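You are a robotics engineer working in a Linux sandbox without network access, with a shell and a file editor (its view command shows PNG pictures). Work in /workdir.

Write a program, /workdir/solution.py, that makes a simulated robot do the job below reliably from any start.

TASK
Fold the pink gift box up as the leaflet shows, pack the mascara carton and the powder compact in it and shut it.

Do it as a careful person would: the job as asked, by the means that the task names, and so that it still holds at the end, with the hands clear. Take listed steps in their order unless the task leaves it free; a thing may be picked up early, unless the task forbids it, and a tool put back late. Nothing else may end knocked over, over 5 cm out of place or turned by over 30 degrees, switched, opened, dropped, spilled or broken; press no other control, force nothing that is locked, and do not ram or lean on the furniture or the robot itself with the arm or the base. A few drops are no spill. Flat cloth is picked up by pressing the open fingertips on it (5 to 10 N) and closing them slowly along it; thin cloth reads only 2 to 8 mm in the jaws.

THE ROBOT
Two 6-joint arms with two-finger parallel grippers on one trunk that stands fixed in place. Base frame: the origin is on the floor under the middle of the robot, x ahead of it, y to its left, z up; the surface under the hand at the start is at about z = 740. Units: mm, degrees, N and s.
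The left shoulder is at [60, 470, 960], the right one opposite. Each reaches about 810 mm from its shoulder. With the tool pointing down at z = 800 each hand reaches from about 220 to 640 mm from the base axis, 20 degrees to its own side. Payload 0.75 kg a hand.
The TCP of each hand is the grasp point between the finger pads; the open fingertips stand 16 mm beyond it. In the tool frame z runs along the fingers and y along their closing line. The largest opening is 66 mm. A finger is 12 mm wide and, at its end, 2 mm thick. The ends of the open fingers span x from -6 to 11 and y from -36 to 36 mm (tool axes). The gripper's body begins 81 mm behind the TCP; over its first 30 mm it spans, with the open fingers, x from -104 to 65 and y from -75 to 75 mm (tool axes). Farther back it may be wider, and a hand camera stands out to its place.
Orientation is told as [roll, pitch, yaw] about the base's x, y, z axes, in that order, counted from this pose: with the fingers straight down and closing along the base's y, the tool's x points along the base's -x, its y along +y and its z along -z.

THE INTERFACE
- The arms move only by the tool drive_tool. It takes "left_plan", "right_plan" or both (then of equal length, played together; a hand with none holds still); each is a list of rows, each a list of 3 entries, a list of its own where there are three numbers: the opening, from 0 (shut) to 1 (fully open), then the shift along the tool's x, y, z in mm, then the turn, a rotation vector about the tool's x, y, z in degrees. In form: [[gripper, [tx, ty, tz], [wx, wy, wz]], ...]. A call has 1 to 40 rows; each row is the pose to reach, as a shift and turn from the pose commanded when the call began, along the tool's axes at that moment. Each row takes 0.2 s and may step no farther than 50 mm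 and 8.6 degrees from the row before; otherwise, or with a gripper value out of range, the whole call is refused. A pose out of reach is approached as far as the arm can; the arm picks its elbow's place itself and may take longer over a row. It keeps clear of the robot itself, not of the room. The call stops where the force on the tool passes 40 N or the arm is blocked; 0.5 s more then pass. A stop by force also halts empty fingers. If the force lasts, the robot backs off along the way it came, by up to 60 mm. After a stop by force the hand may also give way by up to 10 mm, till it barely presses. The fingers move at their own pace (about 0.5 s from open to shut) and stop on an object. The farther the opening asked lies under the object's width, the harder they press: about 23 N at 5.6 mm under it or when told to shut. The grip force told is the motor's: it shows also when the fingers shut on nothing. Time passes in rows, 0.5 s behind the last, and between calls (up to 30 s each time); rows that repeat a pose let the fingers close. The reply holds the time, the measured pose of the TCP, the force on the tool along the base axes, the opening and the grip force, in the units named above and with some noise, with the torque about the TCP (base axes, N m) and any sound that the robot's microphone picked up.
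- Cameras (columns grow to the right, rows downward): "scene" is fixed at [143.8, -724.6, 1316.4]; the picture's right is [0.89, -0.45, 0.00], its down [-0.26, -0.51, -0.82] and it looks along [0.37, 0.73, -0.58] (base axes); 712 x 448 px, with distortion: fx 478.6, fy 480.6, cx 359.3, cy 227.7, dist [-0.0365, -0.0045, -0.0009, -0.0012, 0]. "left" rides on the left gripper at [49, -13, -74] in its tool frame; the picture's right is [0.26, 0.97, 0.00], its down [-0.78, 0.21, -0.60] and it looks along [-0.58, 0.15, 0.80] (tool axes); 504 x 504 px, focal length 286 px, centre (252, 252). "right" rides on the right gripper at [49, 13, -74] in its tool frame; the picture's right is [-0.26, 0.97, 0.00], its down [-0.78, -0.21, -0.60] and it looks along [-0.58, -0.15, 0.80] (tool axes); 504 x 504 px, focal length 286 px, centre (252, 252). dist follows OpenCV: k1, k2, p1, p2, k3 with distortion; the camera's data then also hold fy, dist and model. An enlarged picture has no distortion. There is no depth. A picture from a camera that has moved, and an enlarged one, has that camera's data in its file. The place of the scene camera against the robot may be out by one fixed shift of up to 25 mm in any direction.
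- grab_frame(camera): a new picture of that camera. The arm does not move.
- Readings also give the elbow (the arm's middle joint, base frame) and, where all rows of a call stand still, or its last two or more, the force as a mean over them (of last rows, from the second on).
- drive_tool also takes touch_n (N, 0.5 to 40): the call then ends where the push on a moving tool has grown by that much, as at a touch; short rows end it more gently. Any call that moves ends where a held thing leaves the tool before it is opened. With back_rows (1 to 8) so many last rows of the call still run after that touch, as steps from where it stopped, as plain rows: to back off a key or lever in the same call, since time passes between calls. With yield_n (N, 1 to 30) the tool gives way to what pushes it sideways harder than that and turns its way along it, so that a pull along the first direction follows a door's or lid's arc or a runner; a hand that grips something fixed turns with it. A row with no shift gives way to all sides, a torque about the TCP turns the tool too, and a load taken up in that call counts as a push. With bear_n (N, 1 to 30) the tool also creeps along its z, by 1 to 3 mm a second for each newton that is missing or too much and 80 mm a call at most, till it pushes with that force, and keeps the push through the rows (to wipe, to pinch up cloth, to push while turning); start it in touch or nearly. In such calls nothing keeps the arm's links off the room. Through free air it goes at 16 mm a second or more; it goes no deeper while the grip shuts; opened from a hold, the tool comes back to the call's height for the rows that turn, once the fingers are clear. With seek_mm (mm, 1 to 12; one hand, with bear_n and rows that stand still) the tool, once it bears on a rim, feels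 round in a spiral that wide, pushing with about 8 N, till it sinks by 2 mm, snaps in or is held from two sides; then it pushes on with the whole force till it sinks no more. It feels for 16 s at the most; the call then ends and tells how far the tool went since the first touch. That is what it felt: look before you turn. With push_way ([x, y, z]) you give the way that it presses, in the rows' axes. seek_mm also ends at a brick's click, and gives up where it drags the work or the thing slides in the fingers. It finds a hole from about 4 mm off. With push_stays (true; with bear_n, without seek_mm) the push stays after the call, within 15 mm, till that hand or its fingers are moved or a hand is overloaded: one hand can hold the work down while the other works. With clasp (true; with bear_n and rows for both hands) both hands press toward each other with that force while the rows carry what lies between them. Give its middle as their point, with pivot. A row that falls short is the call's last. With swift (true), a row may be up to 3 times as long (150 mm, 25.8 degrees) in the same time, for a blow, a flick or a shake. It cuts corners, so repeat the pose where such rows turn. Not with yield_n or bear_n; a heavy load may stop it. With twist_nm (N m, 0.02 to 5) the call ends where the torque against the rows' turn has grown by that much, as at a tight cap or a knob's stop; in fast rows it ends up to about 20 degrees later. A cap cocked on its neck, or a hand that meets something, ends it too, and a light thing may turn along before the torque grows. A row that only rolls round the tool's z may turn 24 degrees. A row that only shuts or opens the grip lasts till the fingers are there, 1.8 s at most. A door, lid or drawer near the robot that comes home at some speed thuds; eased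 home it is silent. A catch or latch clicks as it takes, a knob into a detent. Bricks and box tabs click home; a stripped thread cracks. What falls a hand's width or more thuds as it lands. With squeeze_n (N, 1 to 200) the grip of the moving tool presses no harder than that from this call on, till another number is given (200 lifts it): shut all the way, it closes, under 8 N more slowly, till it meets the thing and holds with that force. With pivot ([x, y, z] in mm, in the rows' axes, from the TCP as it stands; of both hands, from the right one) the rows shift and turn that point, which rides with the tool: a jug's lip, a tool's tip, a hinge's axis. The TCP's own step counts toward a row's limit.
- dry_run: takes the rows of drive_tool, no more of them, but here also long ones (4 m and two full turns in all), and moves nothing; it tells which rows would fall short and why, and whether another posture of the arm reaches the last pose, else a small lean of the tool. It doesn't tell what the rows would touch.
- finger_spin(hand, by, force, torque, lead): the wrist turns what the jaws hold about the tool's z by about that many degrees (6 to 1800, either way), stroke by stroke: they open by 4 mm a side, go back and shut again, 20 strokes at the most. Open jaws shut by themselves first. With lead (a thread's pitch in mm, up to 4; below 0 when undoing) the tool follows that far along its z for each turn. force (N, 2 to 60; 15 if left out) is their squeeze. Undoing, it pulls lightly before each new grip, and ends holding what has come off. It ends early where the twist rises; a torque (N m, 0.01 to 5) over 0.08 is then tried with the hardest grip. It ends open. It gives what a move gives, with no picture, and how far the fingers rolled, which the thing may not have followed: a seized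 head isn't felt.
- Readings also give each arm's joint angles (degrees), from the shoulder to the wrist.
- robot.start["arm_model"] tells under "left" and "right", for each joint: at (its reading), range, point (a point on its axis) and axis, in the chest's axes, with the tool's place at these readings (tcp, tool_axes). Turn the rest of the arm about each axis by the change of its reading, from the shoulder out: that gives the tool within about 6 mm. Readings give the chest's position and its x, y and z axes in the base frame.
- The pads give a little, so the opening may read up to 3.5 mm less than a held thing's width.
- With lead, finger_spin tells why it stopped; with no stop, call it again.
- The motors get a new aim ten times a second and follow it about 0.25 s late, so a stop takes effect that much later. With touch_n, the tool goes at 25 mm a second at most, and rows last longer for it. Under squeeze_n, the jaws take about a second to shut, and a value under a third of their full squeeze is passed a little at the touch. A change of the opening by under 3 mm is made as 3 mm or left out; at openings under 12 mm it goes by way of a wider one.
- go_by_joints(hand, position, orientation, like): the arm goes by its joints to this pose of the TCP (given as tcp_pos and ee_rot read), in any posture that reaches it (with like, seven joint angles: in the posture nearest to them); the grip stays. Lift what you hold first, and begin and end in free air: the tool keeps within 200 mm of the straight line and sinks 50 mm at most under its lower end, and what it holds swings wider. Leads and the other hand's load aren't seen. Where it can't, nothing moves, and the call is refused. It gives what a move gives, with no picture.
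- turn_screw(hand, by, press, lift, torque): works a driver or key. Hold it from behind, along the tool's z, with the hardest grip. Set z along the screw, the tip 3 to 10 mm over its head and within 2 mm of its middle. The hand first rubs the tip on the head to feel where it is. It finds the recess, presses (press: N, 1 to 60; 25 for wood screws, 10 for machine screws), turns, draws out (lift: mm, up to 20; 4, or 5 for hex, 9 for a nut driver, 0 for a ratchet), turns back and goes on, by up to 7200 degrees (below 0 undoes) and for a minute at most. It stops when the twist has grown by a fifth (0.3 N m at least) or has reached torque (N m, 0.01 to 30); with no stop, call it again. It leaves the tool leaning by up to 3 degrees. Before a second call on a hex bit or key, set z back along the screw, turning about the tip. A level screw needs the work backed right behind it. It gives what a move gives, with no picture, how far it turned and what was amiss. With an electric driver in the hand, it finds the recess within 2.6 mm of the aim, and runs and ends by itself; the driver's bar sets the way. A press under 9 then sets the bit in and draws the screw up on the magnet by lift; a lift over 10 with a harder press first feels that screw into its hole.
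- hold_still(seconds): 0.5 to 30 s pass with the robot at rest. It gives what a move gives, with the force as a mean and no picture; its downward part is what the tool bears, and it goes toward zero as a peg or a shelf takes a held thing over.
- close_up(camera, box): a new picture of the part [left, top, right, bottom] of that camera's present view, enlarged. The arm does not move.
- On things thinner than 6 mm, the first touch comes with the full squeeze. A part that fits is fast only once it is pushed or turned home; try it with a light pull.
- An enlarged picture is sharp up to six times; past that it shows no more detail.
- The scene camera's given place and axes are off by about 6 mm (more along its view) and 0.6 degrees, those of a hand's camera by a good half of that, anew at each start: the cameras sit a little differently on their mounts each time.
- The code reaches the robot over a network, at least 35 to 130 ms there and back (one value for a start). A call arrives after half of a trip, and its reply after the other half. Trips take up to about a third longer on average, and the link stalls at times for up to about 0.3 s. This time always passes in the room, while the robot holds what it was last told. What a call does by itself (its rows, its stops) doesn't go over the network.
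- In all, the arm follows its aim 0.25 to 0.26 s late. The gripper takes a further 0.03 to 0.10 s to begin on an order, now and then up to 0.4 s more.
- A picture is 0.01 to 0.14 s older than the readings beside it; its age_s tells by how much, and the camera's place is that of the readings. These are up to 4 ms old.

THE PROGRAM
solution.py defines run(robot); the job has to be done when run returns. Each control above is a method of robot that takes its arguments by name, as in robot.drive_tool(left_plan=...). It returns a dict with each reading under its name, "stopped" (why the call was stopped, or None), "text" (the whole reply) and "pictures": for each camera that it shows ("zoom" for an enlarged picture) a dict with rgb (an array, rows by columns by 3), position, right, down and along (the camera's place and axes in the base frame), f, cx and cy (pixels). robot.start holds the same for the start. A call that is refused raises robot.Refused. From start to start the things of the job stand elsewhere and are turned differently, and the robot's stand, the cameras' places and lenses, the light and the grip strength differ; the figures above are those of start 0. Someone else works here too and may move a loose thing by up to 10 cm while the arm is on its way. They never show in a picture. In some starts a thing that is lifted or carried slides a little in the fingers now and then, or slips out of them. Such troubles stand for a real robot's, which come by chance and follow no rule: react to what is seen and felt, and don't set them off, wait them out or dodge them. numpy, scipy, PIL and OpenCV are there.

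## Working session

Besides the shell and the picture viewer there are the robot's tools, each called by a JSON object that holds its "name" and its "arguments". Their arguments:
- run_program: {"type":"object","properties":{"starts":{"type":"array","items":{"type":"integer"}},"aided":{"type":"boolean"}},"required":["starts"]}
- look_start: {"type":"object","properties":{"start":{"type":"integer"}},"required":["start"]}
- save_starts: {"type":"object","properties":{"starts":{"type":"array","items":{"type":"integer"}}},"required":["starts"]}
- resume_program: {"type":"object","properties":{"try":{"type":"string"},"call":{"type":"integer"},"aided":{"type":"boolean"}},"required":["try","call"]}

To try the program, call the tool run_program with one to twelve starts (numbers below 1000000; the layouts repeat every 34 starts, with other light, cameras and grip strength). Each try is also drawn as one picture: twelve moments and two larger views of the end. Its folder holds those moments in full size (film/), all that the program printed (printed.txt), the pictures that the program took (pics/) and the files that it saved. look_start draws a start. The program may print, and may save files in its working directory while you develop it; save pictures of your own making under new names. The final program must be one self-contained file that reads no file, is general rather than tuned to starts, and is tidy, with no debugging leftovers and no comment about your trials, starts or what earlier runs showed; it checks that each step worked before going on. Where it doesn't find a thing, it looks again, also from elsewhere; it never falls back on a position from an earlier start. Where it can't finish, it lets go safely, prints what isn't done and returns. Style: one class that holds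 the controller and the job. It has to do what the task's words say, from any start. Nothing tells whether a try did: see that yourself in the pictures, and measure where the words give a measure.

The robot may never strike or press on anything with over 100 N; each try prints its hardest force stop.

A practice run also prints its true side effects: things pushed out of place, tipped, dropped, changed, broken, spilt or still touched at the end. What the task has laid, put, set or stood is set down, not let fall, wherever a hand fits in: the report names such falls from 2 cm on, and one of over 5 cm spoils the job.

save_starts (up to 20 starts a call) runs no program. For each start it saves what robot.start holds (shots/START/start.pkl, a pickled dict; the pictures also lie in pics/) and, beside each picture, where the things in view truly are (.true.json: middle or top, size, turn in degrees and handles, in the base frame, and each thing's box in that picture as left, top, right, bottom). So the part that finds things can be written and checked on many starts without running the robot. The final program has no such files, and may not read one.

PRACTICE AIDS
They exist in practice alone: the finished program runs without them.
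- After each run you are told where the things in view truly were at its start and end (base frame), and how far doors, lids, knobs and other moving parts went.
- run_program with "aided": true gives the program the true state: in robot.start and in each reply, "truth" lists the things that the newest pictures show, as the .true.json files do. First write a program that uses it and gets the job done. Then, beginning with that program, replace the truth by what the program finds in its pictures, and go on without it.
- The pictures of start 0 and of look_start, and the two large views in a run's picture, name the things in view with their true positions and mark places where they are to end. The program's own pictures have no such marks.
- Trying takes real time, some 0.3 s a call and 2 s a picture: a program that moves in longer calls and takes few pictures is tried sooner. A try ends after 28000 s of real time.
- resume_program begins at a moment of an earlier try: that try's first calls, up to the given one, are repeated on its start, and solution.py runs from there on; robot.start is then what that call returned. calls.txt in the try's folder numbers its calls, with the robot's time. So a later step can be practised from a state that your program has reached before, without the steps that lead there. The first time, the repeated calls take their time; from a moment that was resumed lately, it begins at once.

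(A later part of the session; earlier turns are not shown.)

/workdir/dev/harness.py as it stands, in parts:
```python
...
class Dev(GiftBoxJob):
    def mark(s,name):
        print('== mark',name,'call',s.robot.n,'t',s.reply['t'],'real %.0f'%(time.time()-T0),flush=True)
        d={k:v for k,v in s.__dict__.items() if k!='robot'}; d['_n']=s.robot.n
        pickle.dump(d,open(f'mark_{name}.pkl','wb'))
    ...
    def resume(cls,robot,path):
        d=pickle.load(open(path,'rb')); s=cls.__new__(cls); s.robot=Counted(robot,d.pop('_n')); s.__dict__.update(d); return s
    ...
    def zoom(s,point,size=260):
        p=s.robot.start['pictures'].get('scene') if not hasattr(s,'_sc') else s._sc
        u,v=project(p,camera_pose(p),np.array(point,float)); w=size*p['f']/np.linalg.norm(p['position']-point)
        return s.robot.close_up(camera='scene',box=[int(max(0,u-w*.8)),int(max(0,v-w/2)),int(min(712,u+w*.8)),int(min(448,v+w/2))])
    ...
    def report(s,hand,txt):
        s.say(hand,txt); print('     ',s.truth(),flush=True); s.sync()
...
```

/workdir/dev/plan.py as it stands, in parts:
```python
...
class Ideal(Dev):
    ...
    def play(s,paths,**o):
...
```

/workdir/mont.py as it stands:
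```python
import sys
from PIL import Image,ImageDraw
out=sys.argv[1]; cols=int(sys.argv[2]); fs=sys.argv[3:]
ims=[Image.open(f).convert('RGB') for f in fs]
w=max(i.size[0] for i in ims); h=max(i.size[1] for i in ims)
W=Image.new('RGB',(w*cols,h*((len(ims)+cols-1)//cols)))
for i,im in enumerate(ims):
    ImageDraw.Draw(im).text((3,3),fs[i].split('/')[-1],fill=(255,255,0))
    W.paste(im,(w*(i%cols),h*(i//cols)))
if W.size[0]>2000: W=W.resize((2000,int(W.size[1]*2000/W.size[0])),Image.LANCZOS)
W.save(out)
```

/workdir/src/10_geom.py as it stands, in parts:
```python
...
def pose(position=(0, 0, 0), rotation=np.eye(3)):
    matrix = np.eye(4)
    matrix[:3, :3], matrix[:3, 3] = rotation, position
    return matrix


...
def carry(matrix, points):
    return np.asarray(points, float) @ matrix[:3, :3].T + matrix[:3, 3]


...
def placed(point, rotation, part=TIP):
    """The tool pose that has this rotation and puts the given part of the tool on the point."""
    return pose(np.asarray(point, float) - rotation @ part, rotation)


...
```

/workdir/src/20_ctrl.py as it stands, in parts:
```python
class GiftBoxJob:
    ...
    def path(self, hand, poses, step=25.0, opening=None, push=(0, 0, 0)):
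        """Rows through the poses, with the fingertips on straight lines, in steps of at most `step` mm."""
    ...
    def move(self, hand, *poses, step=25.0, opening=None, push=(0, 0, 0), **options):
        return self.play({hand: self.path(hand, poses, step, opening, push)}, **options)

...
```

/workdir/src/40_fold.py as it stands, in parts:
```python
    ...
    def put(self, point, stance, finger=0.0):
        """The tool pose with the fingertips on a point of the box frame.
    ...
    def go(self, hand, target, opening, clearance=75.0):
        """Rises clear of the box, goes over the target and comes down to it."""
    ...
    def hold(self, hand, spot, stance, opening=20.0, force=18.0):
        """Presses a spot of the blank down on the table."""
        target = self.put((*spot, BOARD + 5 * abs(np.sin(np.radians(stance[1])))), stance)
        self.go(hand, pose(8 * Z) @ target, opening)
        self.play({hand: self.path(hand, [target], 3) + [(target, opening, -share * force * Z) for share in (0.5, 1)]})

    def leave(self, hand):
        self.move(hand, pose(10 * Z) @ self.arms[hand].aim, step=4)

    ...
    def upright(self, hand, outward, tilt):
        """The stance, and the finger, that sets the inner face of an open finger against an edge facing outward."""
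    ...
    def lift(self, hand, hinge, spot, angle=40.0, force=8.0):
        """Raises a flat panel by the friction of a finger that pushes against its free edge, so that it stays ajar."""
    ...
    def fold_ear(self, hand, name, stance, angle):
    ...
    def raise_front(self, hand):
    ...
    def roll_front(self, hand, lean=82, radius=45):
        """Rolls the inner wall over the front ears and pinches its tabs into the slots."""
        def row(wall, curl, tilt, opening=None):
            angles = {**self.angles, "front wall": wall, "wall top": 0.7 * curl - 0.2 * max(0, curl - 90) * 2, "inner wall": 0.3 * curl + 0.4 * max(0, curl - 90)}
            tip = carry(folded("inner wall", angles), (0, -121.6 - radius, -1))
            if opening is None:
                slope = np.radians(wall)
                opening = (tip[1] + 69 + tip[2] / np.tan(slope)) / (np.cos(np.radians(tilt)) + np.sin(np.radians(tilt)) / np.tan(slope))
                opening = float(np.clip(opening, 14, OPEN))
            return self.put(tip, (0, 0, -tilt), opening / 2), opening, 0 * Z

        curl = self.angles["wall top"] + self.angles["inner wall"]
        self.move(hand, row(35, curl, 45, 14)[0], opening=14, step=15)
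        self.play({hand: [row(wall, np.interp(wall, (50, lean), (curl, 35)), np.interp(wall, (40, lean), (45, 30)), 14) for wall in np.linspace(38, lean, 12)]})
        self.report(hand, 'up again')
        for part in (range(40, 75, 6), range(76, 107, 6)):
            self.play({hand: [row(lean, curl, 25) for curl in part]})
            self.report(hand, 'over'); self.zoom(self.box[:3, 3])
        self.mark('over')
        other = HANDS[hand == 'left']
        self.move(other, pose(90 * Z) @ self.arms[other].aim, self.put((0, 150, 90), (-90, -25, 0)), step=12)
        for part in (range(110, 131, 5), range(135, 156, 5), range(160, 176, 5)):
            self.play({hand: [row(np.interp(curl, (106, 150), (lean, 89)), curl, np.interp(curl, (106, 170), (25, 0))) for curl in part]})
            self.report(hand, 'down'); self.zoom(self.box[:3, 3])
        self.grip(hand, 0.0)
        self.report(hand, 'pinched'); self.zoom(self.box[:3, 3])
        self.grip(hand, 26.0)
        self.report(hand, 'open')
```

View /workdir/pics/leaf.png

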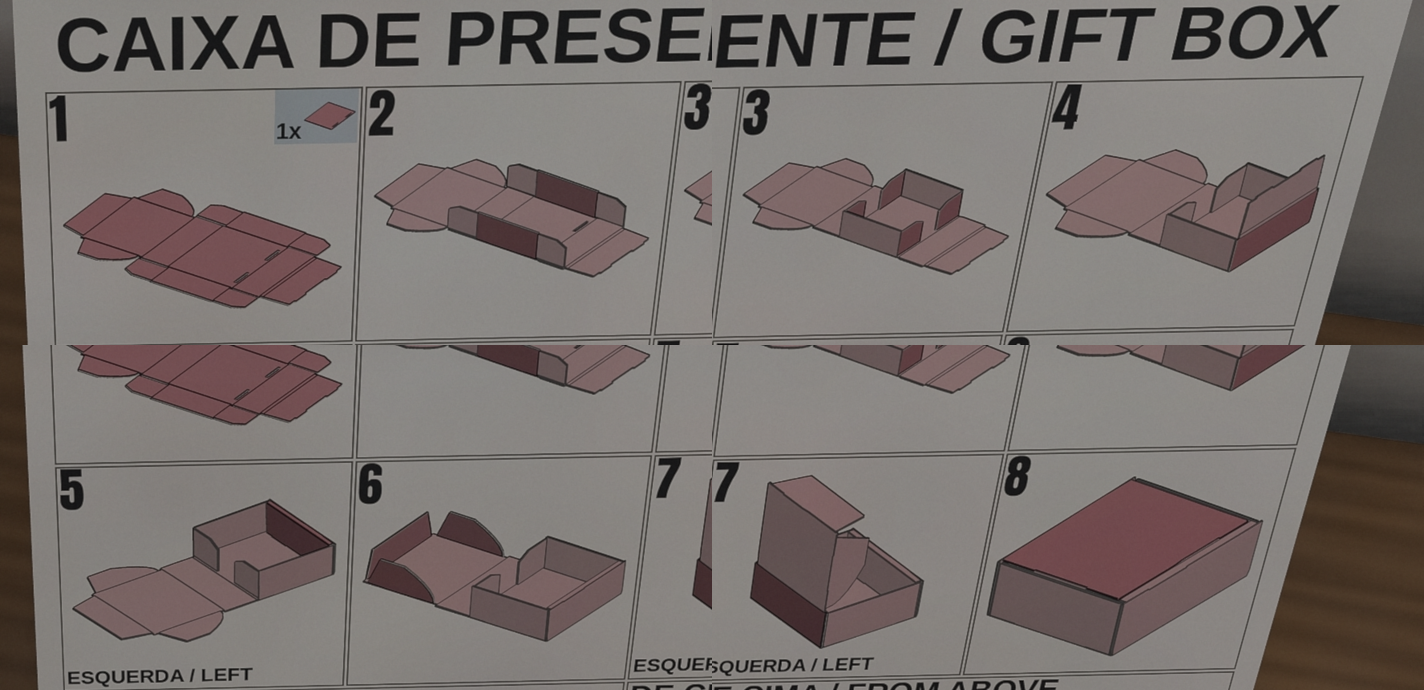

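View /workdir/start0/pics/000_scene.png

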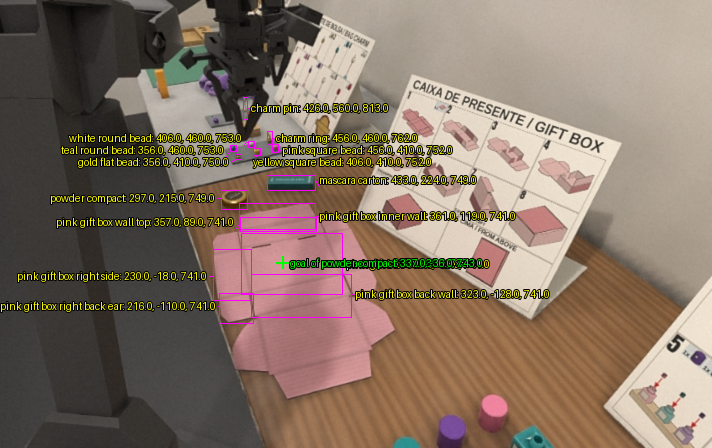

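```bash
cd /workdir; cat runs/028_start31/printed.txt; ls runs/028_start31 runs/028_start31/pics; cat dev/clear.py dev/plan.py dev/p2.py
```

```text
131 right over tip [-19.8  49.4  41.2] err [-5.  -0.6  6.3] F [-8.  -5.4 -0.2] w 65.9
      ls=131.3 box [382.0, -106.0, 741.0] 179.0 tilt 0
134 right done tip [-56.7  50.8  50.8] err [-0.6  0.8  0.1] F [8.3 6.3 0.5] w 65.9
      ls=83.3 box [382.0, -106.0, 741.0] 179.0 tilt 0
== mark far call 138 t 151.5 real 25
140 left dragged tip [-15.  -81.5   4.8] err [-0.7 -0.8 -0.8] F [-6.   6.8 27.7] w 19.5
      ls=75.5 box [396.0, -74.0, 741.0] 179.0 tilt 0
   low [-0.8  1.7 -0.9]
150 right lifted tip [112.8  49.9  28.3] err [-0.7 -0.1  0.4] F [-1.  -2.7  2.5] w 65.9
      ls=75.5 rs=13.0 box [396.0, -74.0, 741.0] 179.0 tilt 0
156 right over tip [19.9 48.8 38.8] err [ 2.  -1.2  0.5] F [5.6 7.6 3.7] w 65.9
      ls=75.5 rs=132.9 box [396.0, -74.0, 741.0] 179.0 tilt 0
159 right done tip [59.8 49.7 49.7] err [-0.2 -0.3 -0. ] F [-4.7 -7.8 -2.7] w 65.9
      ls=75.5 rs=77.4 box [396.0, -74.0, 741.0] 179.0 tilt 0
== mark near call 160 t 182.7 real 64
164 right over tip [-42.6  54.4  35.2] err [-0.1  1.1  0.3] F [7.9 5.7 1.7] w 0.0
      lbe=108.2 ls=72.8 rs=77.2 box [396.0, -74.0, 741.0] 179.0 tilt 0
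167 right done tip [-80.2 115.   24.9] err [ 0.3  1.3 -0.1] F [8.3 3.3 1.7] w 0.0
      lbe=62.2 ls=72.8 rs=77.2 box [396.0, -74.0, 741.0] 179.0 tilt 0
172 right over tip [41.6 55.1 33.5] err [ 0.1  1.8 -0.1] F [4.7 7.1 2.8] w 0.0
      lbe=62.2 ls=72.8 rbe=108.7 rs=73.7 box [396.0, -74.0, 741.0] 179.0 tilt 0
175 right done tip [ 78.5 113.6  25.4] err [-0.6  0.3  0.3] F [-6.  -4.  -4.4] w 0.0
      lbe=62.2 ls=72.8 rbe=62.6 rs=73.7 box [396.0, -74.0, 741.0] 179.0 tilt 0
== mark back call 176 t 219.6 real 109
181 left dragged tip [  8.9 -86.1   4.8] err [ 0.1 -0.  -0.8] F [-4.9  3.5 28.2] w 19.5
      lbe=62.0 ls=72.8 rbe=62.4 rs=73.6 box [389.0, -39.0, 741.0] 180.0 tilt 0
190 right hold tip [ 1.7 25.7  5.1] err [ 1.7  0.7 -0. ] F [-4.4 -3.1 21.3] w 0.0
      lbe=62.0 ls=72.8 rbe=62.4 rs=73.6 box [389.0, -38.0, 741.0] 180.0 tilt 0
195 left over tip [-44.1 -49.9  36.6] err [ 1.1 -0.8  0.3] F [ 7.2 -8.8  1.3] w 0.0
      lbe=62.0 lfe=113.0 ls=71.8 rbe=62.4 rs=73.6 box [389.0, -38.0, 741.0] 180.0 tilt 0
198 left done tip [ -78.8 -113.6   27.4] err [-0.3 -1.3  1.4] F [ 8.5 -4.9  3.3] w 0.0
      lbe=62.0 lfe=65.1 ls=71.7 rbe=62.4 rs=73.6 box [389.0, -38.0, 741.0] 180.0 tilt 0
203 left over tip [ 44.7 -51.   35.6] err [-0.1 -1.9 -0.2] F [ 4.  -6.6  1.9] w 0.0
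      lbe=62.0 lfe=65.1 ls=71.7 rbe=62.4 rfe=112.0 rs=72.9 box [389.0, -38.0, 741.0] 180.0 tilt 0
206 left done tip [  78.4 -112.7   25.6] err [ 0.6 -0.5 -0.4] F [-6.4  5.  -3.8] w 0.0
      lbe=62.0 lfe=65.1 ls=71.7 rbe=62.4 rfe=64.6 rs=72.9 box [388.0, -38.0, 741.0] 180.0 tilt 0
== mark ears call 207 t 272.7 real 168
   low [0.8 1.2 0.4]
216 left lifted tip [  -0.4 -158.4   29.1] err [-0.4  0.2  1.2] F [-3.1  3.7 -2.7] w 65.9
      fw=0.7 iw=-0.6 lbe=61.9 lfe=65.1 ls=71.7 rbe=62.4 rfe=64.5 rs=72.9 box [389.0, -39.0, 741.0] 180.0 tilt 0
223 left wall up tip [  0.5 -42.1  58.3] err [0.5 0.8 0.7] F [ 5.8 -7.   1. ] w 49.9
      lbe=61.9 lfe=65.1 ls=71.7 rbe=62.4 rfe=64.5 rs=72.9 wt=0.6 box [389.0, -39.0, 741.0] 180.0 tilt 0
226 left let go tip [  -0.1 -164.2  113.6] err [-0.1  0.3 -0.8] F [-5.9  4.6 -3.3] w 49.9
      lbe=61.9 lfe=65.1 ls=71.7 rbe=62.4 rfe=64.5 rs=72.9 wt=0.6 box [389.0, -39.0, 741.0] 180.0 tilt 0
== mark wall call 227 t 308.0 real 206
229 left up again tip [  0.8 -63.8  95.2] err [ 0.8 -0.5  1.1] F [ 5.5 -5.4  0.2] w 14.0
      lbe=61.9 lfe=65.1 ls=71.7 rbe=62.4 rfe=64.5 rs=72.9 wt=0.6 box [389.0, -39.0, 741.0] 180.0 tilt 0
231 left over tip [ -0.  -55.9  73.3] err [-0.   1.6  1.6] F [ 6.3 -5.6  1.5] w 45.6
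      lbe=61.9 lfe=65.1 ls=71.7 rbe=62.4 rfe=64.5 rs=72.9 wt=0.6 box [389.0, -39.0, 741.0] 180.0 tilt 0
234 left over tip [ -0.2 -51.   47.5] err [-0.2  1.2  1.2] F [ 4.3 -4.8  2. ] w 48.8
      lbe=61.9 lfe=65.1 ls=71.7 rbe=62.4 rfe=64.5 rs=72.9 wt=0.6 box [389.0, -39.0, 741.0] 180.0 tilt 0
== mark over call 236 t 316.8 real 217
238 left down tip [  1.2 -50.9  32.9] err [1.2 0.5 0.2] F [ 7.  -6.5  2.1] w 39.8
      lbe=61.9 lfe=65.1 ls=71.7 rbe=62.4 rfe=64.5 rs=72.9 wt=0.6 box [388.0, -40.0, 742.0] 180.0 tilt 0
241 left down tip [ -0.6 -56.   24.1] err [-0.6 -0.3  1.3] F [ 4.9 -8.3  1.8] w 27.7
      lbe=61.9 lfe=65.1 ls=71.7 rbe=62.4 rfe=64.5 rs=72.9 wt=0.6 box [388.0, -40.0, 742.0] 180.0 tilt 0
244 left down tip [ -1.4 -61.4  22.8] err [-1.4  0.4  3.8] F [-7.3  9.2 -2.9] w 15.2
      lbe=61.9 lfe=65.1 ls=71.7 rbe=62.4 rfe=64.5 rs=72.9 wt=0.6 box [388.0, -40.0, 742.0] 180.0 tilt 0
247 left pinched tip [ -0.9 -62.2  22. ] err [-0.9 -0.4  3. ] F [-4.9  8.1 -2.7] w 0.0
      lbe=61.9 lfe=65.1 ls=71.7 rbe=62.4 rfe=64.5 rs=72.9 wt=0.6 box [388.0, -40.0, 742.0] 180.0 tilt 0
250 left open tip [ -0.9 -62.2  22. ] err [-0.9 -0.4  3. ] F [-3.8  4.1 -2.9] w 26.1
      lbe=61.9 lfe=65.1 ls=71.7 rbe=62.4 rfe=64.5 rs=72.9 wt=0.6 box [388.0, -40.0, 742.0] 180.0 tilt 0
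== mark rolled call 251 t 329.4 real 228
runs/028_start31:
calls.txt
film
film.png
lag.pkl
mark_back.pkl
mark_ears.pkl
mark_far.pkl
mark_near.pkl
mark_over.pkl
mark_rolled.pkl
mark_wall.pkl
pics
printed.txt
solution.py
text.txt

runs/028_start31/pics:
152_scene.json
152_scene.png
159_scene.json
159_scene.png
162_scene.json
162_scene.png
168_scene.json
168_scene.png
179_scene.json
179_scene.png
186_scene.json
186_scene.png
189_scene.json
189_scene.png
195_scene.json
195_scene.png
198_scene.json
198_scene.png
203_scene.json
203_scene.png
206_scene.json
206_scene.png
212_scene.json
212_scene.png
221_scene.json
221_scene.png
226_scene.json
226_scene.png
229_scene.json
229_scene.png
234_scene.json
234_scene.png
237_scene.json
237_scene.png
248_scene.json
248_scene.png
249_zoom.json
249_zoom.png
255_scene.json
255_scene.png
258_scene.json
258_scene.png
261_scene.json
261_scene.png
263_scene.json
263_scene.png
264_zoom.json
264_zoom.png
266_scene.json
266_scene.png
267_zoom.json
267_zoom.png
270_scene.json
270_scene.png
271_zoom.json
271_zoom.png
273_scene.json
273_scene.png
274_zoom.json
274_zoom.png
276_scene.json
276_scene.png
277_zoom.json
277_zoom.png
279_scene.json
279_scene.png
280_zoom.json
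280_zoom.png
282_scene.json
282_scene.png
"""Offline clearance model of the hands."""
import numpy as np
from scipy.spatial import cKDTree
def slab(lo,hi,d=6):
    g=[np.linspace(a,b,max(2,int((b-a)/d)+1)) for a,b in zip(lo,hi)]
    P=np.stack(np.meshgrid(*g,indexing='ij'),-1).reshape(-1,3)
    return P[((P==lo)|(P==hi)).any(1)]
def finger(w,sg):
    P=[]
    for z in np.arange(16,-66,-3.):
        t=16-z; x0,x1=-1.8-0.3*t,8.5+0.23*t
        o=np.interp(z,[-65,-60,-34,-14,16],[27,27,21,13,1.5]); i=0.07*t
        for x in np.linspace(x0,x1,5):
            for y in np.linspace(i,max(o,i+1),3): P.append((x,sg*(w/2+y),z))
    return np.array(P)
def body(hand):
    sg=-1 if hand=='left' else 1
    P=[slab((-30,-75,-100),(30,75,-68)),slab((-104,-24,-135),(-55,24,-85)),slab((-60,-15,-135),(-30,15,-100)),slab((30,sg*13-20,-100),(65,sg*13+20,-62)),slab((-35,-35,-215),(35,35,-100),10)]
    return np.vstack(P)
BODY={h:body(h) for h in('left','right')}
def cloud(hand,T,w,fingers=True):
    P=np.vstack([BODY[hand],finger(w,1),finger(w,-1)]) if fingers else BODY[hand]
    return P@T[:3,:3].T+T[:3,3]
def gap(A,B):
    d,i=cKDTree(B).query(A); k=d.argmin(); return d[k],A[k]
"""Offline: plays the job's rows on an ideal robot and reports reach and clearances."""
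import sys; sys.path.insert(0,'/workdir/dev')
from harness import *
import clear
class Ideal(Dev):
    def __init__(s,start=31,box=(410,0,180)):
        st=pickle.load(open(f'/workdir/shots/{start}/start.pkl','rb'))
        class R:
            start=st; n=0
            def __getattr__(r,a): return lambda **k: st
        GiftBoxJob.__init__(s,R())
        s.box=on_table(*box); s.angles={k:0.0 for k in PANELS}; s.worst={}
        for h in HANDS:
            a=s.arms[h]; a.joints=s.joints_for(h,s.rest(h),a.chain.at)[0]; a.aim=s.rest(h)
    def note(s,k,v,info=''):
        if v<s.worst.get(k,(1e9,))[0]: s.worst[k]=(v,info)
    def play(s,paths,**o):
        for k in range(max(len(p) for p in paths.values())):
            for h,p in paths.items():
                t,w,f=p[min(k,len(p)-1)]; a=s.arms[h]
                q,miss=s.joints_for(h,t,a.joints); s.note('jstep',-np.abs(q-a.joints).max(),h[0]); a.joints,a.aim,a.opening=q,t,w
                _,P,_=forward(a.chain,q)
                s.note('reach',598-np.linalg.norm(P[4]-P[1])-miss,h[0]); r=np.minimum(q-a.chain.range[:,0],a.chain.range[:,1]-q); s.note('range',r.min(),h[0]+str(r.argmin()+1)); s.note('j5',abs(q[4]),h[0])
            if k%2: continue
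            C={h:clear.cloud(h,s.arms[h].aim,s.arms[h].opening) for h in HANDS}
            d,p=clear.gap(C['left'],C['right']); s.note('hands',d,np.round(carry(inverse(s.box),p)))
            for h in paths:
                Bd=clear.cloud(h,s.arms[h].aim,0,False); s.note('body z',Bd[:,2].min()-TABLE,h[0])
                c=C[h]; s.note('platform',np.linalg.norm(np.c_[np.maximum(c[:,0]-170,0),np.maximum(c[:,2]-833,0)],axis=1).min(),h[0])
                s.note('leaflet x',-(c[:,0]-0.36*(c[:,2]-TABLE)).max(),h[0])
        return True
    def report(s,hand,txt):
        print(txt,' '.join(f'{k}={v[0]:.0f}{v[1]}' for k,v in s.worst.items())); s.worst={}
    def mark(s,n): s.report(None,'== '+n)
from plan import *
j=Ideal(box=(388,-42,176)); j.zoom=lambda *a:0
j.angles.update({'near side':78,'far side':78})
j.hold('right',(0,25),(-90,-25,0),0);j.report(0,'hold')
for n in('far','near'): j.fold_ear('left',n+' front ear',(90,-25,0),148)
j.lift('left','wall top',(0,-181.4),62); j.report('left','lifted')
j.raise_front('left'); j.angles.update({'wall top':12,'inner wall':5}); j.roll_front('left')
```

```bash
cd /workdir; cat > solution.py <<'E'
import sys; sys.path.insert(0,'/workdir/dev')
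from harness import *
def run(robot):
    j=Dev.resume(robot,'/workdir/runs/028_start31/mark_ears.pkl')
    for k,(u,F) in enumerate([(0,8),(0,8),(0,11),(45,8),(0,6)]):
        j.lift('left','wall top',(u,-181.4 if abs(u)<27 else -184.4),62,F); j.report('left','lifted')
        if j.angles['wall top']+j.angles['inner wall']+j.angles['front wall']>5: break
    else: return
    j.mark('lifted')
    j.raise_front('left')
    j.mark('wall')
    j.roll_front('left')
    j.mark('rolled')
E
```

```text
(no output)
```

{"name": "resume_program", "arguments": {"try": "028_start31", "call": 207, "aided": true}}

```text
start 31: the program ran to its end; ended at 329 s after 43 calls; force stops 0; side effects: giftbox inner is still touched; picture: runs/029_start31/film.png
truly, at the start (base frame, mm): pink gift box middle [386.0, -6.0, 741.0], turned -179.0 degrees; mascara carton middle [551.0, 197.0, 749.0], turned 11.0 degrees; pink gift box inside top [386.0, -8.0, 743.0], turned -179.0 degrees; powder compact middle [409.0, 224.0, 749.0], turned 161.0 degrees; pink gift box inner wall middle [383.0, 149.0, 741.0], turned to -0.0 degrees (shut 90.0, open 0.0); pink gift box wall top middle [383.0, 119.0, 741.0], turned to -0.0 degrees (shut 90.0, open 0.0); pink gift box front wall middle [384.0, 88.0, 741.0], turned to -0.0 degrees (shut 90.0, open 0.0); pink gift box back wall middle [388.0, -100.0, 741.0], turned to -0.0 degrees (shut 90.0, open 0.0); pink gift box right side middle [277.0, -8.0, 741.0], turned to -0.0 degrees (shut 90.0, open 0.0); pink gift box right back ear middle [279.0, -101.0, 741.0], turned to 0.0 degrees (shut 90.0, open 0.0); pink gift box right front ear middle [275.0, 84.0, 741.0], turned to -0.0 degrees (shut 90.0, open 0.0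); pink gift box left front ear middle [493.0, 89.0, 741.0], turned to -0.0 degrees (shut 90.0, open 0.0); pink gift box lid middle [390.0, -189.0, 741.0], turned to -0.0 degrees (shut 90.0, open 0.0); pink gift box left side middle [495.0, -4.0, 741.0], turned to -0.0 degrees (shut 90.0, open 0.0); pink gift box left back ear middle [497.0, -96.0, 741.0], turned to 0.0 degrees (shut 90.0, open 0.0); pink gift box right lid wing middle [292.0, -194.0, 741.0], turned to 0.0 degrees (shut 90.0, open 0.0)
truly, at the end (base frame, mm): pink gift box middle [392.0, -43.0, 741.0], turned 180.0 degrees; mascara carton middle [551.0, 197.0, 749.0], turned 11.0 degrees; pink gift box inside top [392.0, -44.0, 743.0], turned 180.0 degrees; powder compact middle [409.0, 224.0, 749.0], turned 161.0 degrees; pink gift box inner wall middle [392.0, -16.0, 805.0], turned to 28.8 degrees (shut 90.0, open 0.0); pink gift box wall top middle [392.0, 14.0, 798.0], turned to 44.0 degrees (shut 90.0, open 0.0); pink gift box front wall middle [392.0, 20.0, 769.0], turned to 97.7 degrees (shut 90.0, open 0.0); pink gift box left front ear middle [459.0, 2.0, 774.0], turned to 129.5 degrees (shut 90.0, open 0.0); pink gift box right front ear middle [325.0, 3.0, 774.0], turned to 128.9 degrees (shut 90.0, open 0.0); pink gift box lid middle [391.0, -226.0, 742.0], turned to -0.0 degrees (shut 90.0, open 0.0); pink gift box left side middle [481.0, -43.0, 768.0], turned to 74.0 degrees (shut 90.0, open 0.0); pink gift box right side middle [303.0, -42.0, 768.0], turned to 74.5 degrees (shut 90.0, open 0.0); pink gift box back wall middle [391.0, -137.0, 741.0], turned to 0.0 degrees (shut 90.0, open 0.0); pink gift box right back ear middle [328.0, -119.0, 775.0], turned to 62.1 degrees (shut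 90.0, open 0.0); pink gift box left back ear middle [456.0, -120.0, 775.0], turned to 61.7 degrees (shut 90.0, open 0.0); pink gift box right lid wing middle [294.0, -228.0, 742.0], turned to 0.0 degrees (shut 90.0, open 0.0)
truly, parts that move: pink gift box inner wall turns from 90 (shut) to 0 (open) degrees: -0 at the start, -0 to 31.2 on the way, 28.8 at the end; pink gift box wall top turns from 90 (shut) to 0 (open) degrees: -0 at the start, -0 to 44 on the way, 44 at the end; pink gift box front wall turns from 90 (shut) to 0 (open) degrees: -0 at the start, -0 to 99.4 on the way, 97.7 at the end; pink gift box back wall turns from 90 (shut) to 0 (open) degrees: -0 at the start, -0 to -0 on the way, 0 at the end; pink gift box right side turns from 90 (shut) to 0 (open) degrees: -0 at the start, -0 to 133.2 on the way, 74.5 at the end; pink gift box right back ear turns from 90 (shut) to 0 (open) degrees: 0 at the start, 0 to 109 on the way, 62.1 at the end; pink gift box right front ear turns from 90 (shut) to 0 (open) degrees: -0 at the start, -0 to 132.9 on the way, 128.9 at the end; pink gift box left front ear turns from 90 (shut) to 0 (open) degrees: -0 at the start, -0 to 132.9 on the way, 129.5 at the end
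   low [0.5 1.1 0.3]
216 left lifted tip [   0.3 -158.2   29.2] err [0.3 0.3 1.3] F [-3.4  3.7 -2.5] w 65.9
      iw=3.4 lbe=61.9 lfe=65.1 ls=71.7 rbe=62.4 rfe=64.5 rs=72.9 wt=10.8 box [389.0, -39.0, 741.0] 180.0 tilt 0
== mark lifted call 217 t 288.3 real 171
222 left wall up tip [ -2.4 -45.8  58.1] err [-2.4 -3.   0.4] F [  5.8 -10.9   2.8] w 50.3
      fw=89.2 iw=5.6 lbe=61.9 lfe=91.6 ls=65.3 rbe=62.4 rfe=91.6 rs=65.6 wt=11.7 box [389.0, -39.0, 741.0] 180.0 tilt 0
225 left let go tip [   0.1 -164.3  113.4] err [ 0.1  0.2 -0.9] F [-6.3  5.1 -3.6] w 49.9
      fw=48.0 iw=5.6 lbe=61.9 lfe=67.0 ls=65.3 rbe=62.4 rfe=67.2 rs=65.6 wt=11.7 box [389.0, -39.0, 741.0] 180.0 tilt 0
== mark wall call 226 t 307.7 real 194
228 left up again tip [ -0.  -65.   95.3] err [-0.  -1.7  1.1] F [ 5.4 -7.1  1. ] w 14.0
      fw=84.8 iw=8.2 lbe=61.9 lfe=87.5 ls=65.1 rbe=62.4 rfe=87.4 rs=65.4 wt=18.0 box [389.0, -39.0, 741.0] 180.0 tilt 0
230 left over tip [ -1.9 -55.9  76.4] err [-1.9  1.6  4.6] F [ 2.7 -6.   4.6] w 45.2
      fw=96.2 iw=12.8 lbe=61.9 ls=67.0 rbe=62.4 rfe=108.4 rs=67.4 wt=25.0 box [389.0, -39.0, 741.0] 180.0 tilt 0
233 left over tip [ -2.  -46.   60.7] err [-2.   6.1 14.3] F [ 7.4 -8.5 11.7] w 48.8
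      fw=99.0 iw=25.4 lbe=61.9 lfe=122.8 ls=70.8 rbe=62.4 rfe=122.7 rs=70.9 wt=35.7 box [389.0, -39.0, 741.0] 180.0 tilt 0
== mark over call 235 t 316.3 real 206
237 left down tip [ -3.2 -39.5  60.5] err [-3.2 11.9 27.7] F [  8.2 -10.3  19.7] w 40.2
      fw=99.4 iw=29.6 lbe=61.9 lfe=129.3 ls=73.2 rbe=62.3 rfe=130.5 rs=72.3 wt=40.0 box [390.0, -41.0, 741.0] 180.0 tilt 0
240 left down tip [ -4.3 -38.6  62.4] err [-4.3 17.  39.6] F [ 9.  -9.7 23.6] w 28.5
      fw=99.3 iw=31.2 lbe=61.9 lfe=131.8 ls=73.7 rbe=62.3 rfe=132.6 rs=73.2 wt=40.8 box [391.0, -42.0, 741.0] 180.0 tilt 0
243 left down tip [ -3.5 -38.7  63.5] err [-3.5 23.1 44.5] F [-3.3 10.9 15.9] w 16.0
      fw=98.3 iw=30.7 lbe=61.9 lfe=132.1 ls=73.6 rbe=62.3 rfe=132.3 rs=73.5 wt=42.9 box [391.0, -40.0, 741.0] 180.0 tilt 0
246 left pinched tip [ -4.5 -38.4  64.1] err [-4.5 21.4 45.1] F [-2.4 11.2 15.6] w 0.0
      fw=98.1 iw=30.9 lbe=61.7 lfe=132.9 ls=74.4 rbe=62.1 rfe=132.9 rs=74.4 wt=44.0 box [392.0, -30.0, 741.0] 180.0 tilt 0
249 left open tip [ -3.6 -28.5  64.5] err [-4.6 21.3 45.5] F [ 3.  -5.1  1.6] w 25.7
      fw=97.7 iw=28.8 lbe=61.7 lfe=129.5 ls=74.0 rbe=62.1 rfe=128.9 rs=74.5 wt=44.0 box [392.0, -43.0, 741.0] 180.0 tilt 0
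== mark rolled call 250 t 329.2 real 224
```

```bash
cd /workdir; ls runs/029_start31/pics | grep zoom.png; python3 mont.py pics/m.png 3 $(ls runs/029_start31/pics/*zoom.png)
```

```text
272_zoom.png
275_zoom.png
279_zoom.png
282_zoom.png
285_zoom.png
288_zoom.png
```

View /workdir/pics/m.png

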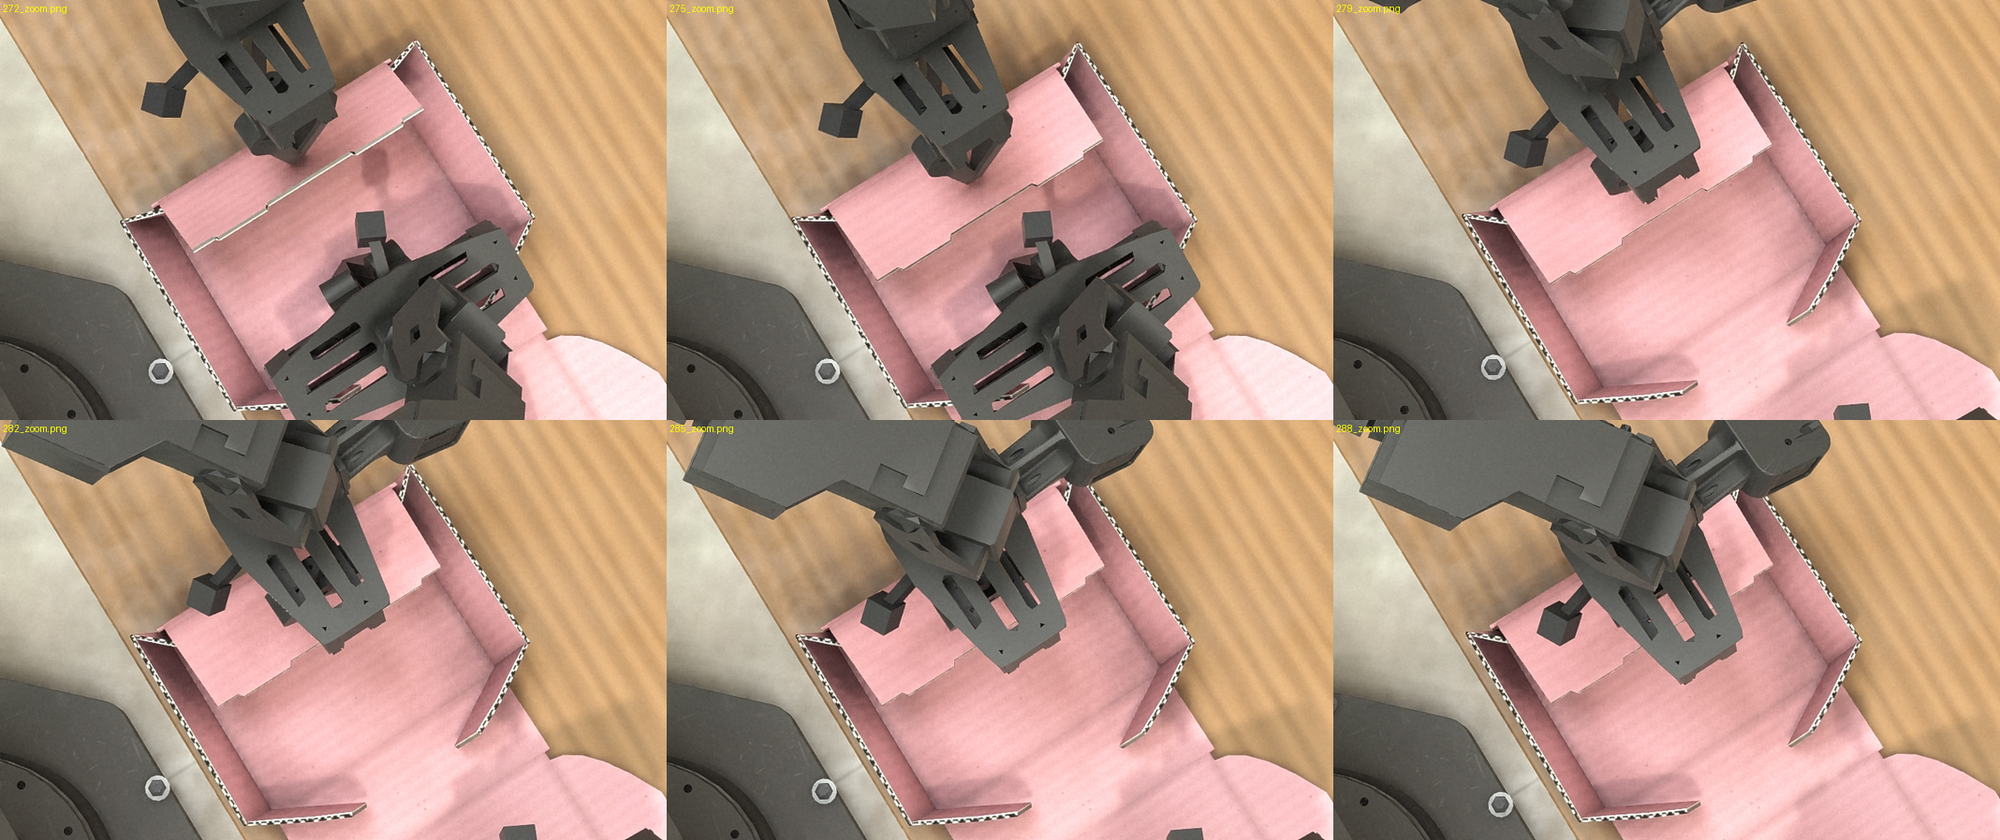

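```bash
cd /workdir; cat >> src/40_fold.py <<'E'

    def press_ears(self, hand, lean=52):
        """Lays the open fingers on both back ears and draws them down, so that both sides stand upright."""
        rotation = self.put((0, 0, 0), (-90, -lean, 0))[:3, :3]
        at = lambda z: placed(carry(self.box, (0, 66, z)), rotation, np.array([-10.8, 0, -14]))
        self.go(hand, at(70), OPEN, 70)
        self.play({hand: [(at(z), OPEN, -down * Z) for z, down in ((67, 0), (64, 1), (62, 3), (62, 5))]})
        self.report(hand, 'on ears'); self.zoom(self.box[:3, 3])
        self.play({hand: [(at(z), opening, -down * Z) for z, opening, down in np.linspace((62, OPEN, 5), (47, 30, 12), 10)]})
        self.report(hand, 'pressed'); self.zoom(self.box[:3, 3])
E
cat > dev/p3.py <<'E'
from plan import *
for box in((388,-38,180),(388,-38,165),(410,0,180)):
  for lean in (45,52,58):
    j=Ideal(box=box); j.zoom=lambda *a:0
    j.angles.update({'near side':78,'far side':78})
    j.hold('right',(0,25),(-90,-25,0),0);j.worst={}
    try: j.press_ears('right',lean)
    except Exception as e: print(box,lean,e)
E
cd dev; python3 p3.py
```

```text
on ears jstep=-12r reach=142r range=31r2 j5=34r hands=317[  55. -293.  274.] body z=46r platform=141r leaflet x=-434r
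pressed jstep=-0r reach=189r range=33r2 j5=35r hands=365[  55. -293.  274.] body z=33r platform=143r leaflet x=-437r
on ears jstep=-8r reach=142r range=31r2 j5=34r hands=317[  55. -293.  274.] body z=32r platform=137r leaflet x=-434r
pressed jstep=-0r reach=196r range=32r2 j5=40r hands=374[  55. -293.  274.] body z=19r platform=143r leaflet x=-439r
on ears jstep=-9r reach=142r range=31r2 j5=34r hands=317[  55. -293.  274.] body z=21r platform=132r leaflet x=-436r
pressed jstep=-0r reach=201r range=30r2 j5=46r hands=383[  55. -293.  274.] body z=7r platform=143r leaflet x=-441r
on ears jstep=-19r reach=161r range=34r2 j5=23r hands=315[ 129. -269.  274.] body z=46r platform=110r leaflet x=-413r
pressed jstep=-1r reach=223r range=37r2 j5=23r hands=360[ 129. -269.  274.] body z=33r platform=109r leaflet x=-404r
on ears jstep=-12r reach=161r range=34r2 j5=25r hands=315[ 129. -269.  274.] body z=32r platform=105r leaflet x=-413r
pressed jstep=-0r reach=234r range=36r2 j5=31r hands=369[ 129. -269.  274.] body z=19r platform=108r leaflet x=-405r
on ears jstep=-14r reach=161r range=34r2 j5=25r hands=315[ 129. -269.  274.] body z=21r platform=96r leaflet x=-413r
pressed jstep=-0r reach=241r range=34r2 j5=38r hands=377[ 129. -269.  274.] body z=7r platform=107r leaflet x=-407r
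on ears jstep=-11r reach=100r range=25r2 j5=36r hands=286[  77. -255.  274.] body z=46r platform=164r leaflet x=-456r
pressed jstep=-0r reach=148r range=28r2 j5=35r hands=333[  77. -255.  274.] body z=33r platform=165r leaflet x=-459r
on ears jstep=-7r reach=100r range=25r2 j5=39r hands=286[  77. -255.  274.] body z=32r platform=159r leaflet x=-456r
pressed jstep=-0r reach=157r range=27r2 j5=39r hands=343[  77. -255.  274.] body z=19r platform=165r leaflet x=-461r
on ears jstep=-9r reach=100r range=25r2 j5=39r hands=286[  77. -255.  274.] body z=21r platform=155r leaflet x=-458r
pressed jstep=-0r reach=162r range=26r2 j5=44r hands=351[  77. -255.  274.] body z=7r platform=165r leaflet x=-463r
```

```bash
cd /workdir; python3 - <<'E'
s=open('src/40_fold.py').read()
s=s.replace('''        other = HANDS[hand == 'left']
        self.move(other, pose(90 * Z) @ self.arms[other].aim, self.put((0, 150, 90), (-90, -25, 0)), step=12)
''','')
s=s.replace("def press_ears(self, hand, lean=52)","def press_ears(self, hand, lean=48)")
open('src/40_fold.py','w').write(s)
E
cat > solution.py <<'E'
import sys; sys.path.insert(0,'/workdir/dev')
from harness import *
def run(robot):
    j=Dev.resume(robot,'/workdir/runs/029_start31/mark_lifted.pkl')
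    j.leave('right'); j.go('right',j.put((0,120,90),(-90,-22,0)),0)
    j.hold('left',(0,-15),(90,-32,0),0,22)
    for n in('far','near'): j.fold_ear('right',n+' back ear',(-90,-22,0),148)
    j.leave('left'); j.go('left',j.put((0,-150,90),(90,-22,0)),0)
    j.mark('back')
    j.press_ears('right')
    j.mark('pressed')
    j.raise_front('left')
    j.mark('wall')
    j.roll_front('left')
    j.mark('rolled')
E
```

```text
(no output)
```

{"name": "resume_program", "arguments": {"try": "029_start31", "call": 217, "aided": true}}

```text
start 31: the program ran to its end; ended at 386 s after 69 calls; force stops 0; side effects: giftbox right back ear is still touched; giftbox left back ear is still touched; picture: runs/030_start31/film.png
truly, at the start (base frame, mm): pink gift box middle [386.0, -6.0, 741.0], turned -179.0 degrees; mascara carton middle [551.0, 197.0, 749.0], turned 11.0 degrees; pink gift box inside top [386.0, -8.0, 743.0], turned -179.0 degrees; powder compact middle [409.0, 224.0, 749.0], turned 161.0 degrees; pink gift box inner wall middle [383.0, 149.0, 741.0], turned to -0.0 degrees (shut 90.0, open 0.0); pink gift box wall top middle [383.0, 119.0, 741.0], turned to -0.0 degrees (shut 90.0, open 0.0); pink gift box front wall middle [384.0, 88.0, 741.0], turned to -0.0 degrees (shut 90.0, open 0.0); pink gift box back wall middle [388.0, -100.0, 741.0], turned to -0.0 degrees (shut 90.0, open 0.0); pink gift box right side middle [277.0, -8.0, 741.0], turned to -0.0 degrees (shut 90.0, open 0.0); pink gift box right back ear middle [279.0, -101.0, 741.0], turned to 0.0 degrees (shut 90.0, open 0.0); pink gift box right front ear middle [275.0, 84.0, 741.0], turned to -0.0 degrees (shut 90.0, open 0.0); pink gift box left front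 ear middle [493.0, 89.0, 741.0], turned to -0.0 degrees (shut 90.0, open 0.0); pink gift box lid middle [390.0, -189.0, 741.0], turned to -0.0 degrees (shut 90.0, open 0.0); pink gift box left side middle [495.0, -4.0, 741.0], turned to -0.0 degrees (shut 90.0, open 0.0); pink gift box left back ear middle [497.0, -96.0, 741.0], turned to 0.0 degrees (shut 90.0, open 0.0); pink gift box right lid wing middle [292.0, -194.0, 741.0], turned to 0.0 degrees (shut 90.0, open 0.0)
truly, at the end (base frame, mm): pink gift box middle [389.0, -58.0, 741.0], turned 180.0 degrees; mascara carton middle [551.0, 197.0, 749.0], turned 11.0 degrees; pink gift box inside top [389.0, -60.0, 743.0], turned 180.0 degrees; powder compact middle [409.0, 224.0, 749.0], turned 161.0 degrees; pink gift box front wall middle [390.0, 36.0, 742.0], turned to 0.4 degrees (shut 90.0, open 0.0); pink gift box left front ear middle [444.0, 17.0, 768.0], turned to 65.3 degrees (shut 90.0, open 0.0); pink gift box right front ear middle [336.0, 18.0, 768.0], turned to 64.7 degrees (shut 90.0, open 0.0); pink gift box left back ear middle [440.0, -116.0, 768.0], turned to 101.2 degrees (shut 90.0, open 0.0); pink gift box right back ear middle [337.0, -116.0, 768.0], turned to 99.2 degrees (shut 90.0, open 0.0); pink gift box inner wall middle [390.0, 74.0, 774.0], turned to 6.0 degrees (shut 90.0, open 0.0); pink gift box wall top middle [390.0, 65.0, 745.0], turned to 66.5 degrees (shut 90.0, open 0.0); pink gift box back wall middle [388.0, -152.0, 742.0], turned to 0.0 degrees (shut 90.0, open 0.0); pink gift box right side middle [309.0, -57.0, 769.0], turned to 91.9 degrees (shut 90.0, open 0.0); pink gift box left side middle [470.0, -59.0, 769.0], turned to 91.9 degrees (shut 90.0, open 0.0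); pink gift box lid middle [388.0, -241.0, 742.0], turned to -0.0 degrees (shut 90.0, open 0.0); pink gift box right lid wing middle [290.0, -243.0, 742.0], turned to 0.0 degrees (shut 90.0, open 0.0)
truly, parts that move: pink gift box inner wall turns from 90 (shut) to 0 (open) degrees: -0 at the start, -0 to 19.1 on the way, 6 at the end; pink gift box wall top turns from 90 (shut) to 0 (open) degrees: -0 at the start, -0 to 115.3 on the way, 66.5 at the end; pink gift box front wall turns from 90 (shut) to 0 (open) degrees: -0 at the start, -0 to 9.1 on the way, 0.4 at the end; pink gift box back wall turns from 90 (shut) to 0 (open) degrees: -0 at the start, -0 to 1.9 on the way, 0 at the end; pink gift box right side turns from 90 (shut) to 0 (open) degrees: -0 at the start, -0 to 92 on the way, 91.9 at the end; pink gift box right back ear turns from 90 (shut) to 0 (open) degrees: 0 at the start, 0 to 145.8 on the way, 99.2 at the end; pink gift box right front ear turns from 90 (shut) to 0 (open) degrees: -0 at the start, -0 to 66.6 on the way, 64.7 at the end; pink gift box left front ear turns from 90 (shut) to 0 (open) degrees: -0 at the start, -0 to 66.6 on the way, 65.3 at the end
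 F [-1.6 -1.5 11.4] w 64.7
      iw=3.4 lbe=84.5 lfe=65.1 ls=71.3 rbe=84.1 rfe=64.5 rs=71.3 wt=10.8 box [389.0, -38.0, 741.0] 180.0 tilt 0
252 right pressed tip [-1.1 36.1 41.2] err [-1.1  1.9  3.8] F [ 4.9  5.2 20.2] w 30.8
      iw=3.4 lbe=83.0 lfe=65.1 ls=87.7 rbe=82.1 rfe=64.5 rs=87.0 wt=10.8 box [389.0, -38.0, 741.0] 180.0 tilt 0
== mark pressed call 254 t 348.3 real 78
259 left wall up tip [ -3.3 -47.2  57.5] err [-3.3 -4.3 -0.2] F [  5.8 -10.8   2.6] w 49.9
      fw=0.5 iw=13.1 lbe=100.2 lfe=66.4 ls=92.0 rbe=98.2 rfe=66.4 rs=92.0 wt=115.2 box [389.0, -58.0, 741.0] 180.0 tilt 0
262 left let go tip [   0.2 -164.8  112.7] err [ 0.2 -0.3 -1.6] F [-5.8  5.6 -3.3] w 49.5
      iw=6.0 lbe=100.5 lfe=65.3 ls=91.8 rbe=98.5 rfe=64.7 rs=91.7 wt=66.5 box [389.0, -58.0, 741.0] 180.0 tilt 0
== mark wall call 263 t 369.2 real 100
265 left up again tip [  0.4 -63.1  95.1] err [0.4 0.1 0.9] F [ 5.9 -6.9  1.3] w 13.7
      iw=6.0 lbe=100.7 lfe=65.3 ls=91.8 rbe=98.8 rfe=64.7 rs=91.7 wt=66.5 box [389.0, -58.0, 741.0] 180.0 tilt 0
267 left over tip [ -0.7 -56.   73.5] err [-0.7  1.5  1.7] F [ 2.1 -3.5  2.1] w 45.6
      iw=6.0 lbe=100.8 lfe=65.3 ls=91.8 rbe=98.8 rfe=64.7 rs=91.7 wt=66.5 box [389.0, -58.0, 741.0] 180.0 tilt 0
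270 left over tip [ -0.4 -51.4  47.4] err [-0.4  0.7  1.1] F [ 3.  -4.2  2.1] w 48.8
      iw=6.0 lbe=100.9 lfe=65.3 ls=91.8 rbe=98.9 rfe=64.7 rs=91.8 wt=66.5 box [389.0, -58.0, 741.0] 180.0 tilt 0
== mark over call 272 t 377.9 real 111
273 left down tip [  0.2 -51.7  33.7] err [ 0.2 -0.3  0.9] F [ 6.3 -8.2  1.9] w 39.8
      iw=6.0 lbe=101.0 lfe=65.3 ls=91.8 rbe=99.0 rfe=64.7 rs=91.8 wt=66.5 box [389.0, -58.0, 741.0] 180.0 tilt 0
276 left down tip [  0.2 -56.1  23.6] err [ 0.2 -0.5  0.7] F [  6.9 -10.2   0.8] w 27.7
      iw=6.0 lbe=101.0 lfe=65.3 ls=91.9 rbe=99.0 rfe=64.7 rs=91.8 wt=66.5 box [389.0, -58.0, 741.0] 180.0 tilt 0
279 left down tip [ -1.  -61.8  24.1] err [-1. -0.  5.] F [-5.7  9.3 -3.2] w 14.4
      iw=6.0 lbe=101.1 lfe=65.3 ls=91.9 rbe=99.1 rfe=64.7 rs=91.8 wt=66.5 box [389.0, -58.0, 741.0] 180.0 tilt 0
282 left pinched tip [ -1.3 -62.2  24.1] err [-1.3 -0.4  5. ] F [-1.9  4.  -3.1] w 0.0
      iw=6.0 lbe=101.2 lfe=65.3 ls=91.9 rbe=99.1 rfe=64.7 rs=91.8 wt=66.5 box [389.0, -58.0, 741.0] 180.0 tilt 0
285 left open tip [ -1.  -62.9  24.3] err [-1.  -1.1  5.3] F [ 1.  -0.6 -3.9] w 26.1
      iw=6.0 lbe=101.2 lfe=65.3 ls=91.9 rbe=99.2 rfe=64.7 rs=91.9 wt=66.5 box [389.0, -58.0, 741.0] 180.0 tilt 0
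== mark rolled call 286 t 386.3 real 122
```

```bash
cd /workdir; head -20 runs/030_start31/printed.txt; python3 mont.py pics/m.png 3 $(ls runs/030_start31/pics/*zoom.png | head -3)
```

```text
229 right over tip [-60.9  26.9  32.1] err [0.4 0.7 0.2] F [7.9 7.6 1.7] w 0.0
      iw=3.4 lbe=146.6 lfe=65.1 ls=70.2 rbe=62.4 rfe=64.5 rs=72.9 wt=10.8 box [388.0, -38.0, 741.0] 180.0 tilt 0
232 right done tip [-47.4  74.3  37.7] err [-1.3 -1.2  0.4] F [-7.  -5.8 -4.7] w 0.0
      iw=3.4 lbe=86.0 lfe=65.1 ls=69.4 rbe=62.4 rfe=64.5 rs=72.9 wt=10.8 box [388.0, -38.0, 741.0] 180.0 tilt 0
237 right over tip [58.9 27.5 32. ] err [-1.7  1.2  0.5] F [3.8 6.5 2.4] w 0.0
      iw=3.4 lbe=85.7 lfe=65.1 ls=69.4 rbe=145.7 rfe=64.5 rs=71.4 wt=10.8 box [388.0, -38.0, 741.0] 180.0 tilt 0
240 right done tip [44.  74.1 37.4] err [-0.3 -0.1  0.9] F [-4.9 -5.3 -4.7] w 0.0
      iw=3.4 lbe=85.7 lfe=65.1 ls=69.4 rbe=86.1 rfe=64.5 rs=70.7 wt=10.8 box [388.0, -38.0, 741.0] 180.0 tilt 0
== mark back call 245 t 340.2 real 70
249 right on ears tip [-3.3 35.3 54.5] err [-3.3  1.   2.1] F [-1.6 -1.5 11.4] w 64.7
      iw=3.4 lbe=84.5 lfe=65.1 ls=71.3 rbe=84.1 rfe=64.5 rs=71.3 wt=10.8 box [389.0, -38.0, 741.0] 180.0 tilt 0
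252 right pressed tip [-1.1 36.1 41.2] err [-1.1  1.9  3.8] F [ 4.9  5.2 20.2] w 30.8
      iw=3.4 lbe=83.0 lfe=65.1 ls=87.7 rbe=82.1 rfe=64.5 rs=87.0 wt=10.8 box [389.0, -38.0, 741.0] 180.0 tilt 0
== mark pressed call 254 t 348.3 real 78
259 left wall up tip [ -3.3 -47.2  57.5] err [-3.3 -4.3 -0.2] F [  5.8 -10.8   2.6] w 49.9
      fw=0.5 iw=13.1 lbe=100.2 lfe=66.4 ls=92.0 rbe=98.2 rfe=66.4 rs=92.0 wt=115.2 box [389.0, -58.0, 741.0] 180.0 tilt 0
262 left let go tip [   0.2 -164.8  112.7] err [ 0.2 -0.3 -1.6] F [-5.8  5.6 -3.3] w 49.5
      iw=6.0 lbe=100.5 lfe=65.3 ls=91.8 rbe=98.5 rfe=64.7 rs=91.7 wt=66.5 box [389.0, -58.0, 741.0] 180.0 tilt 0
== mark wall call 263 t 369.2 real 100
265 left up again tip [  0.4 -63.1  95.1] err [0.4 0.1 0.9] F [ 5.9 -6.9  1.3] w 13.7
```

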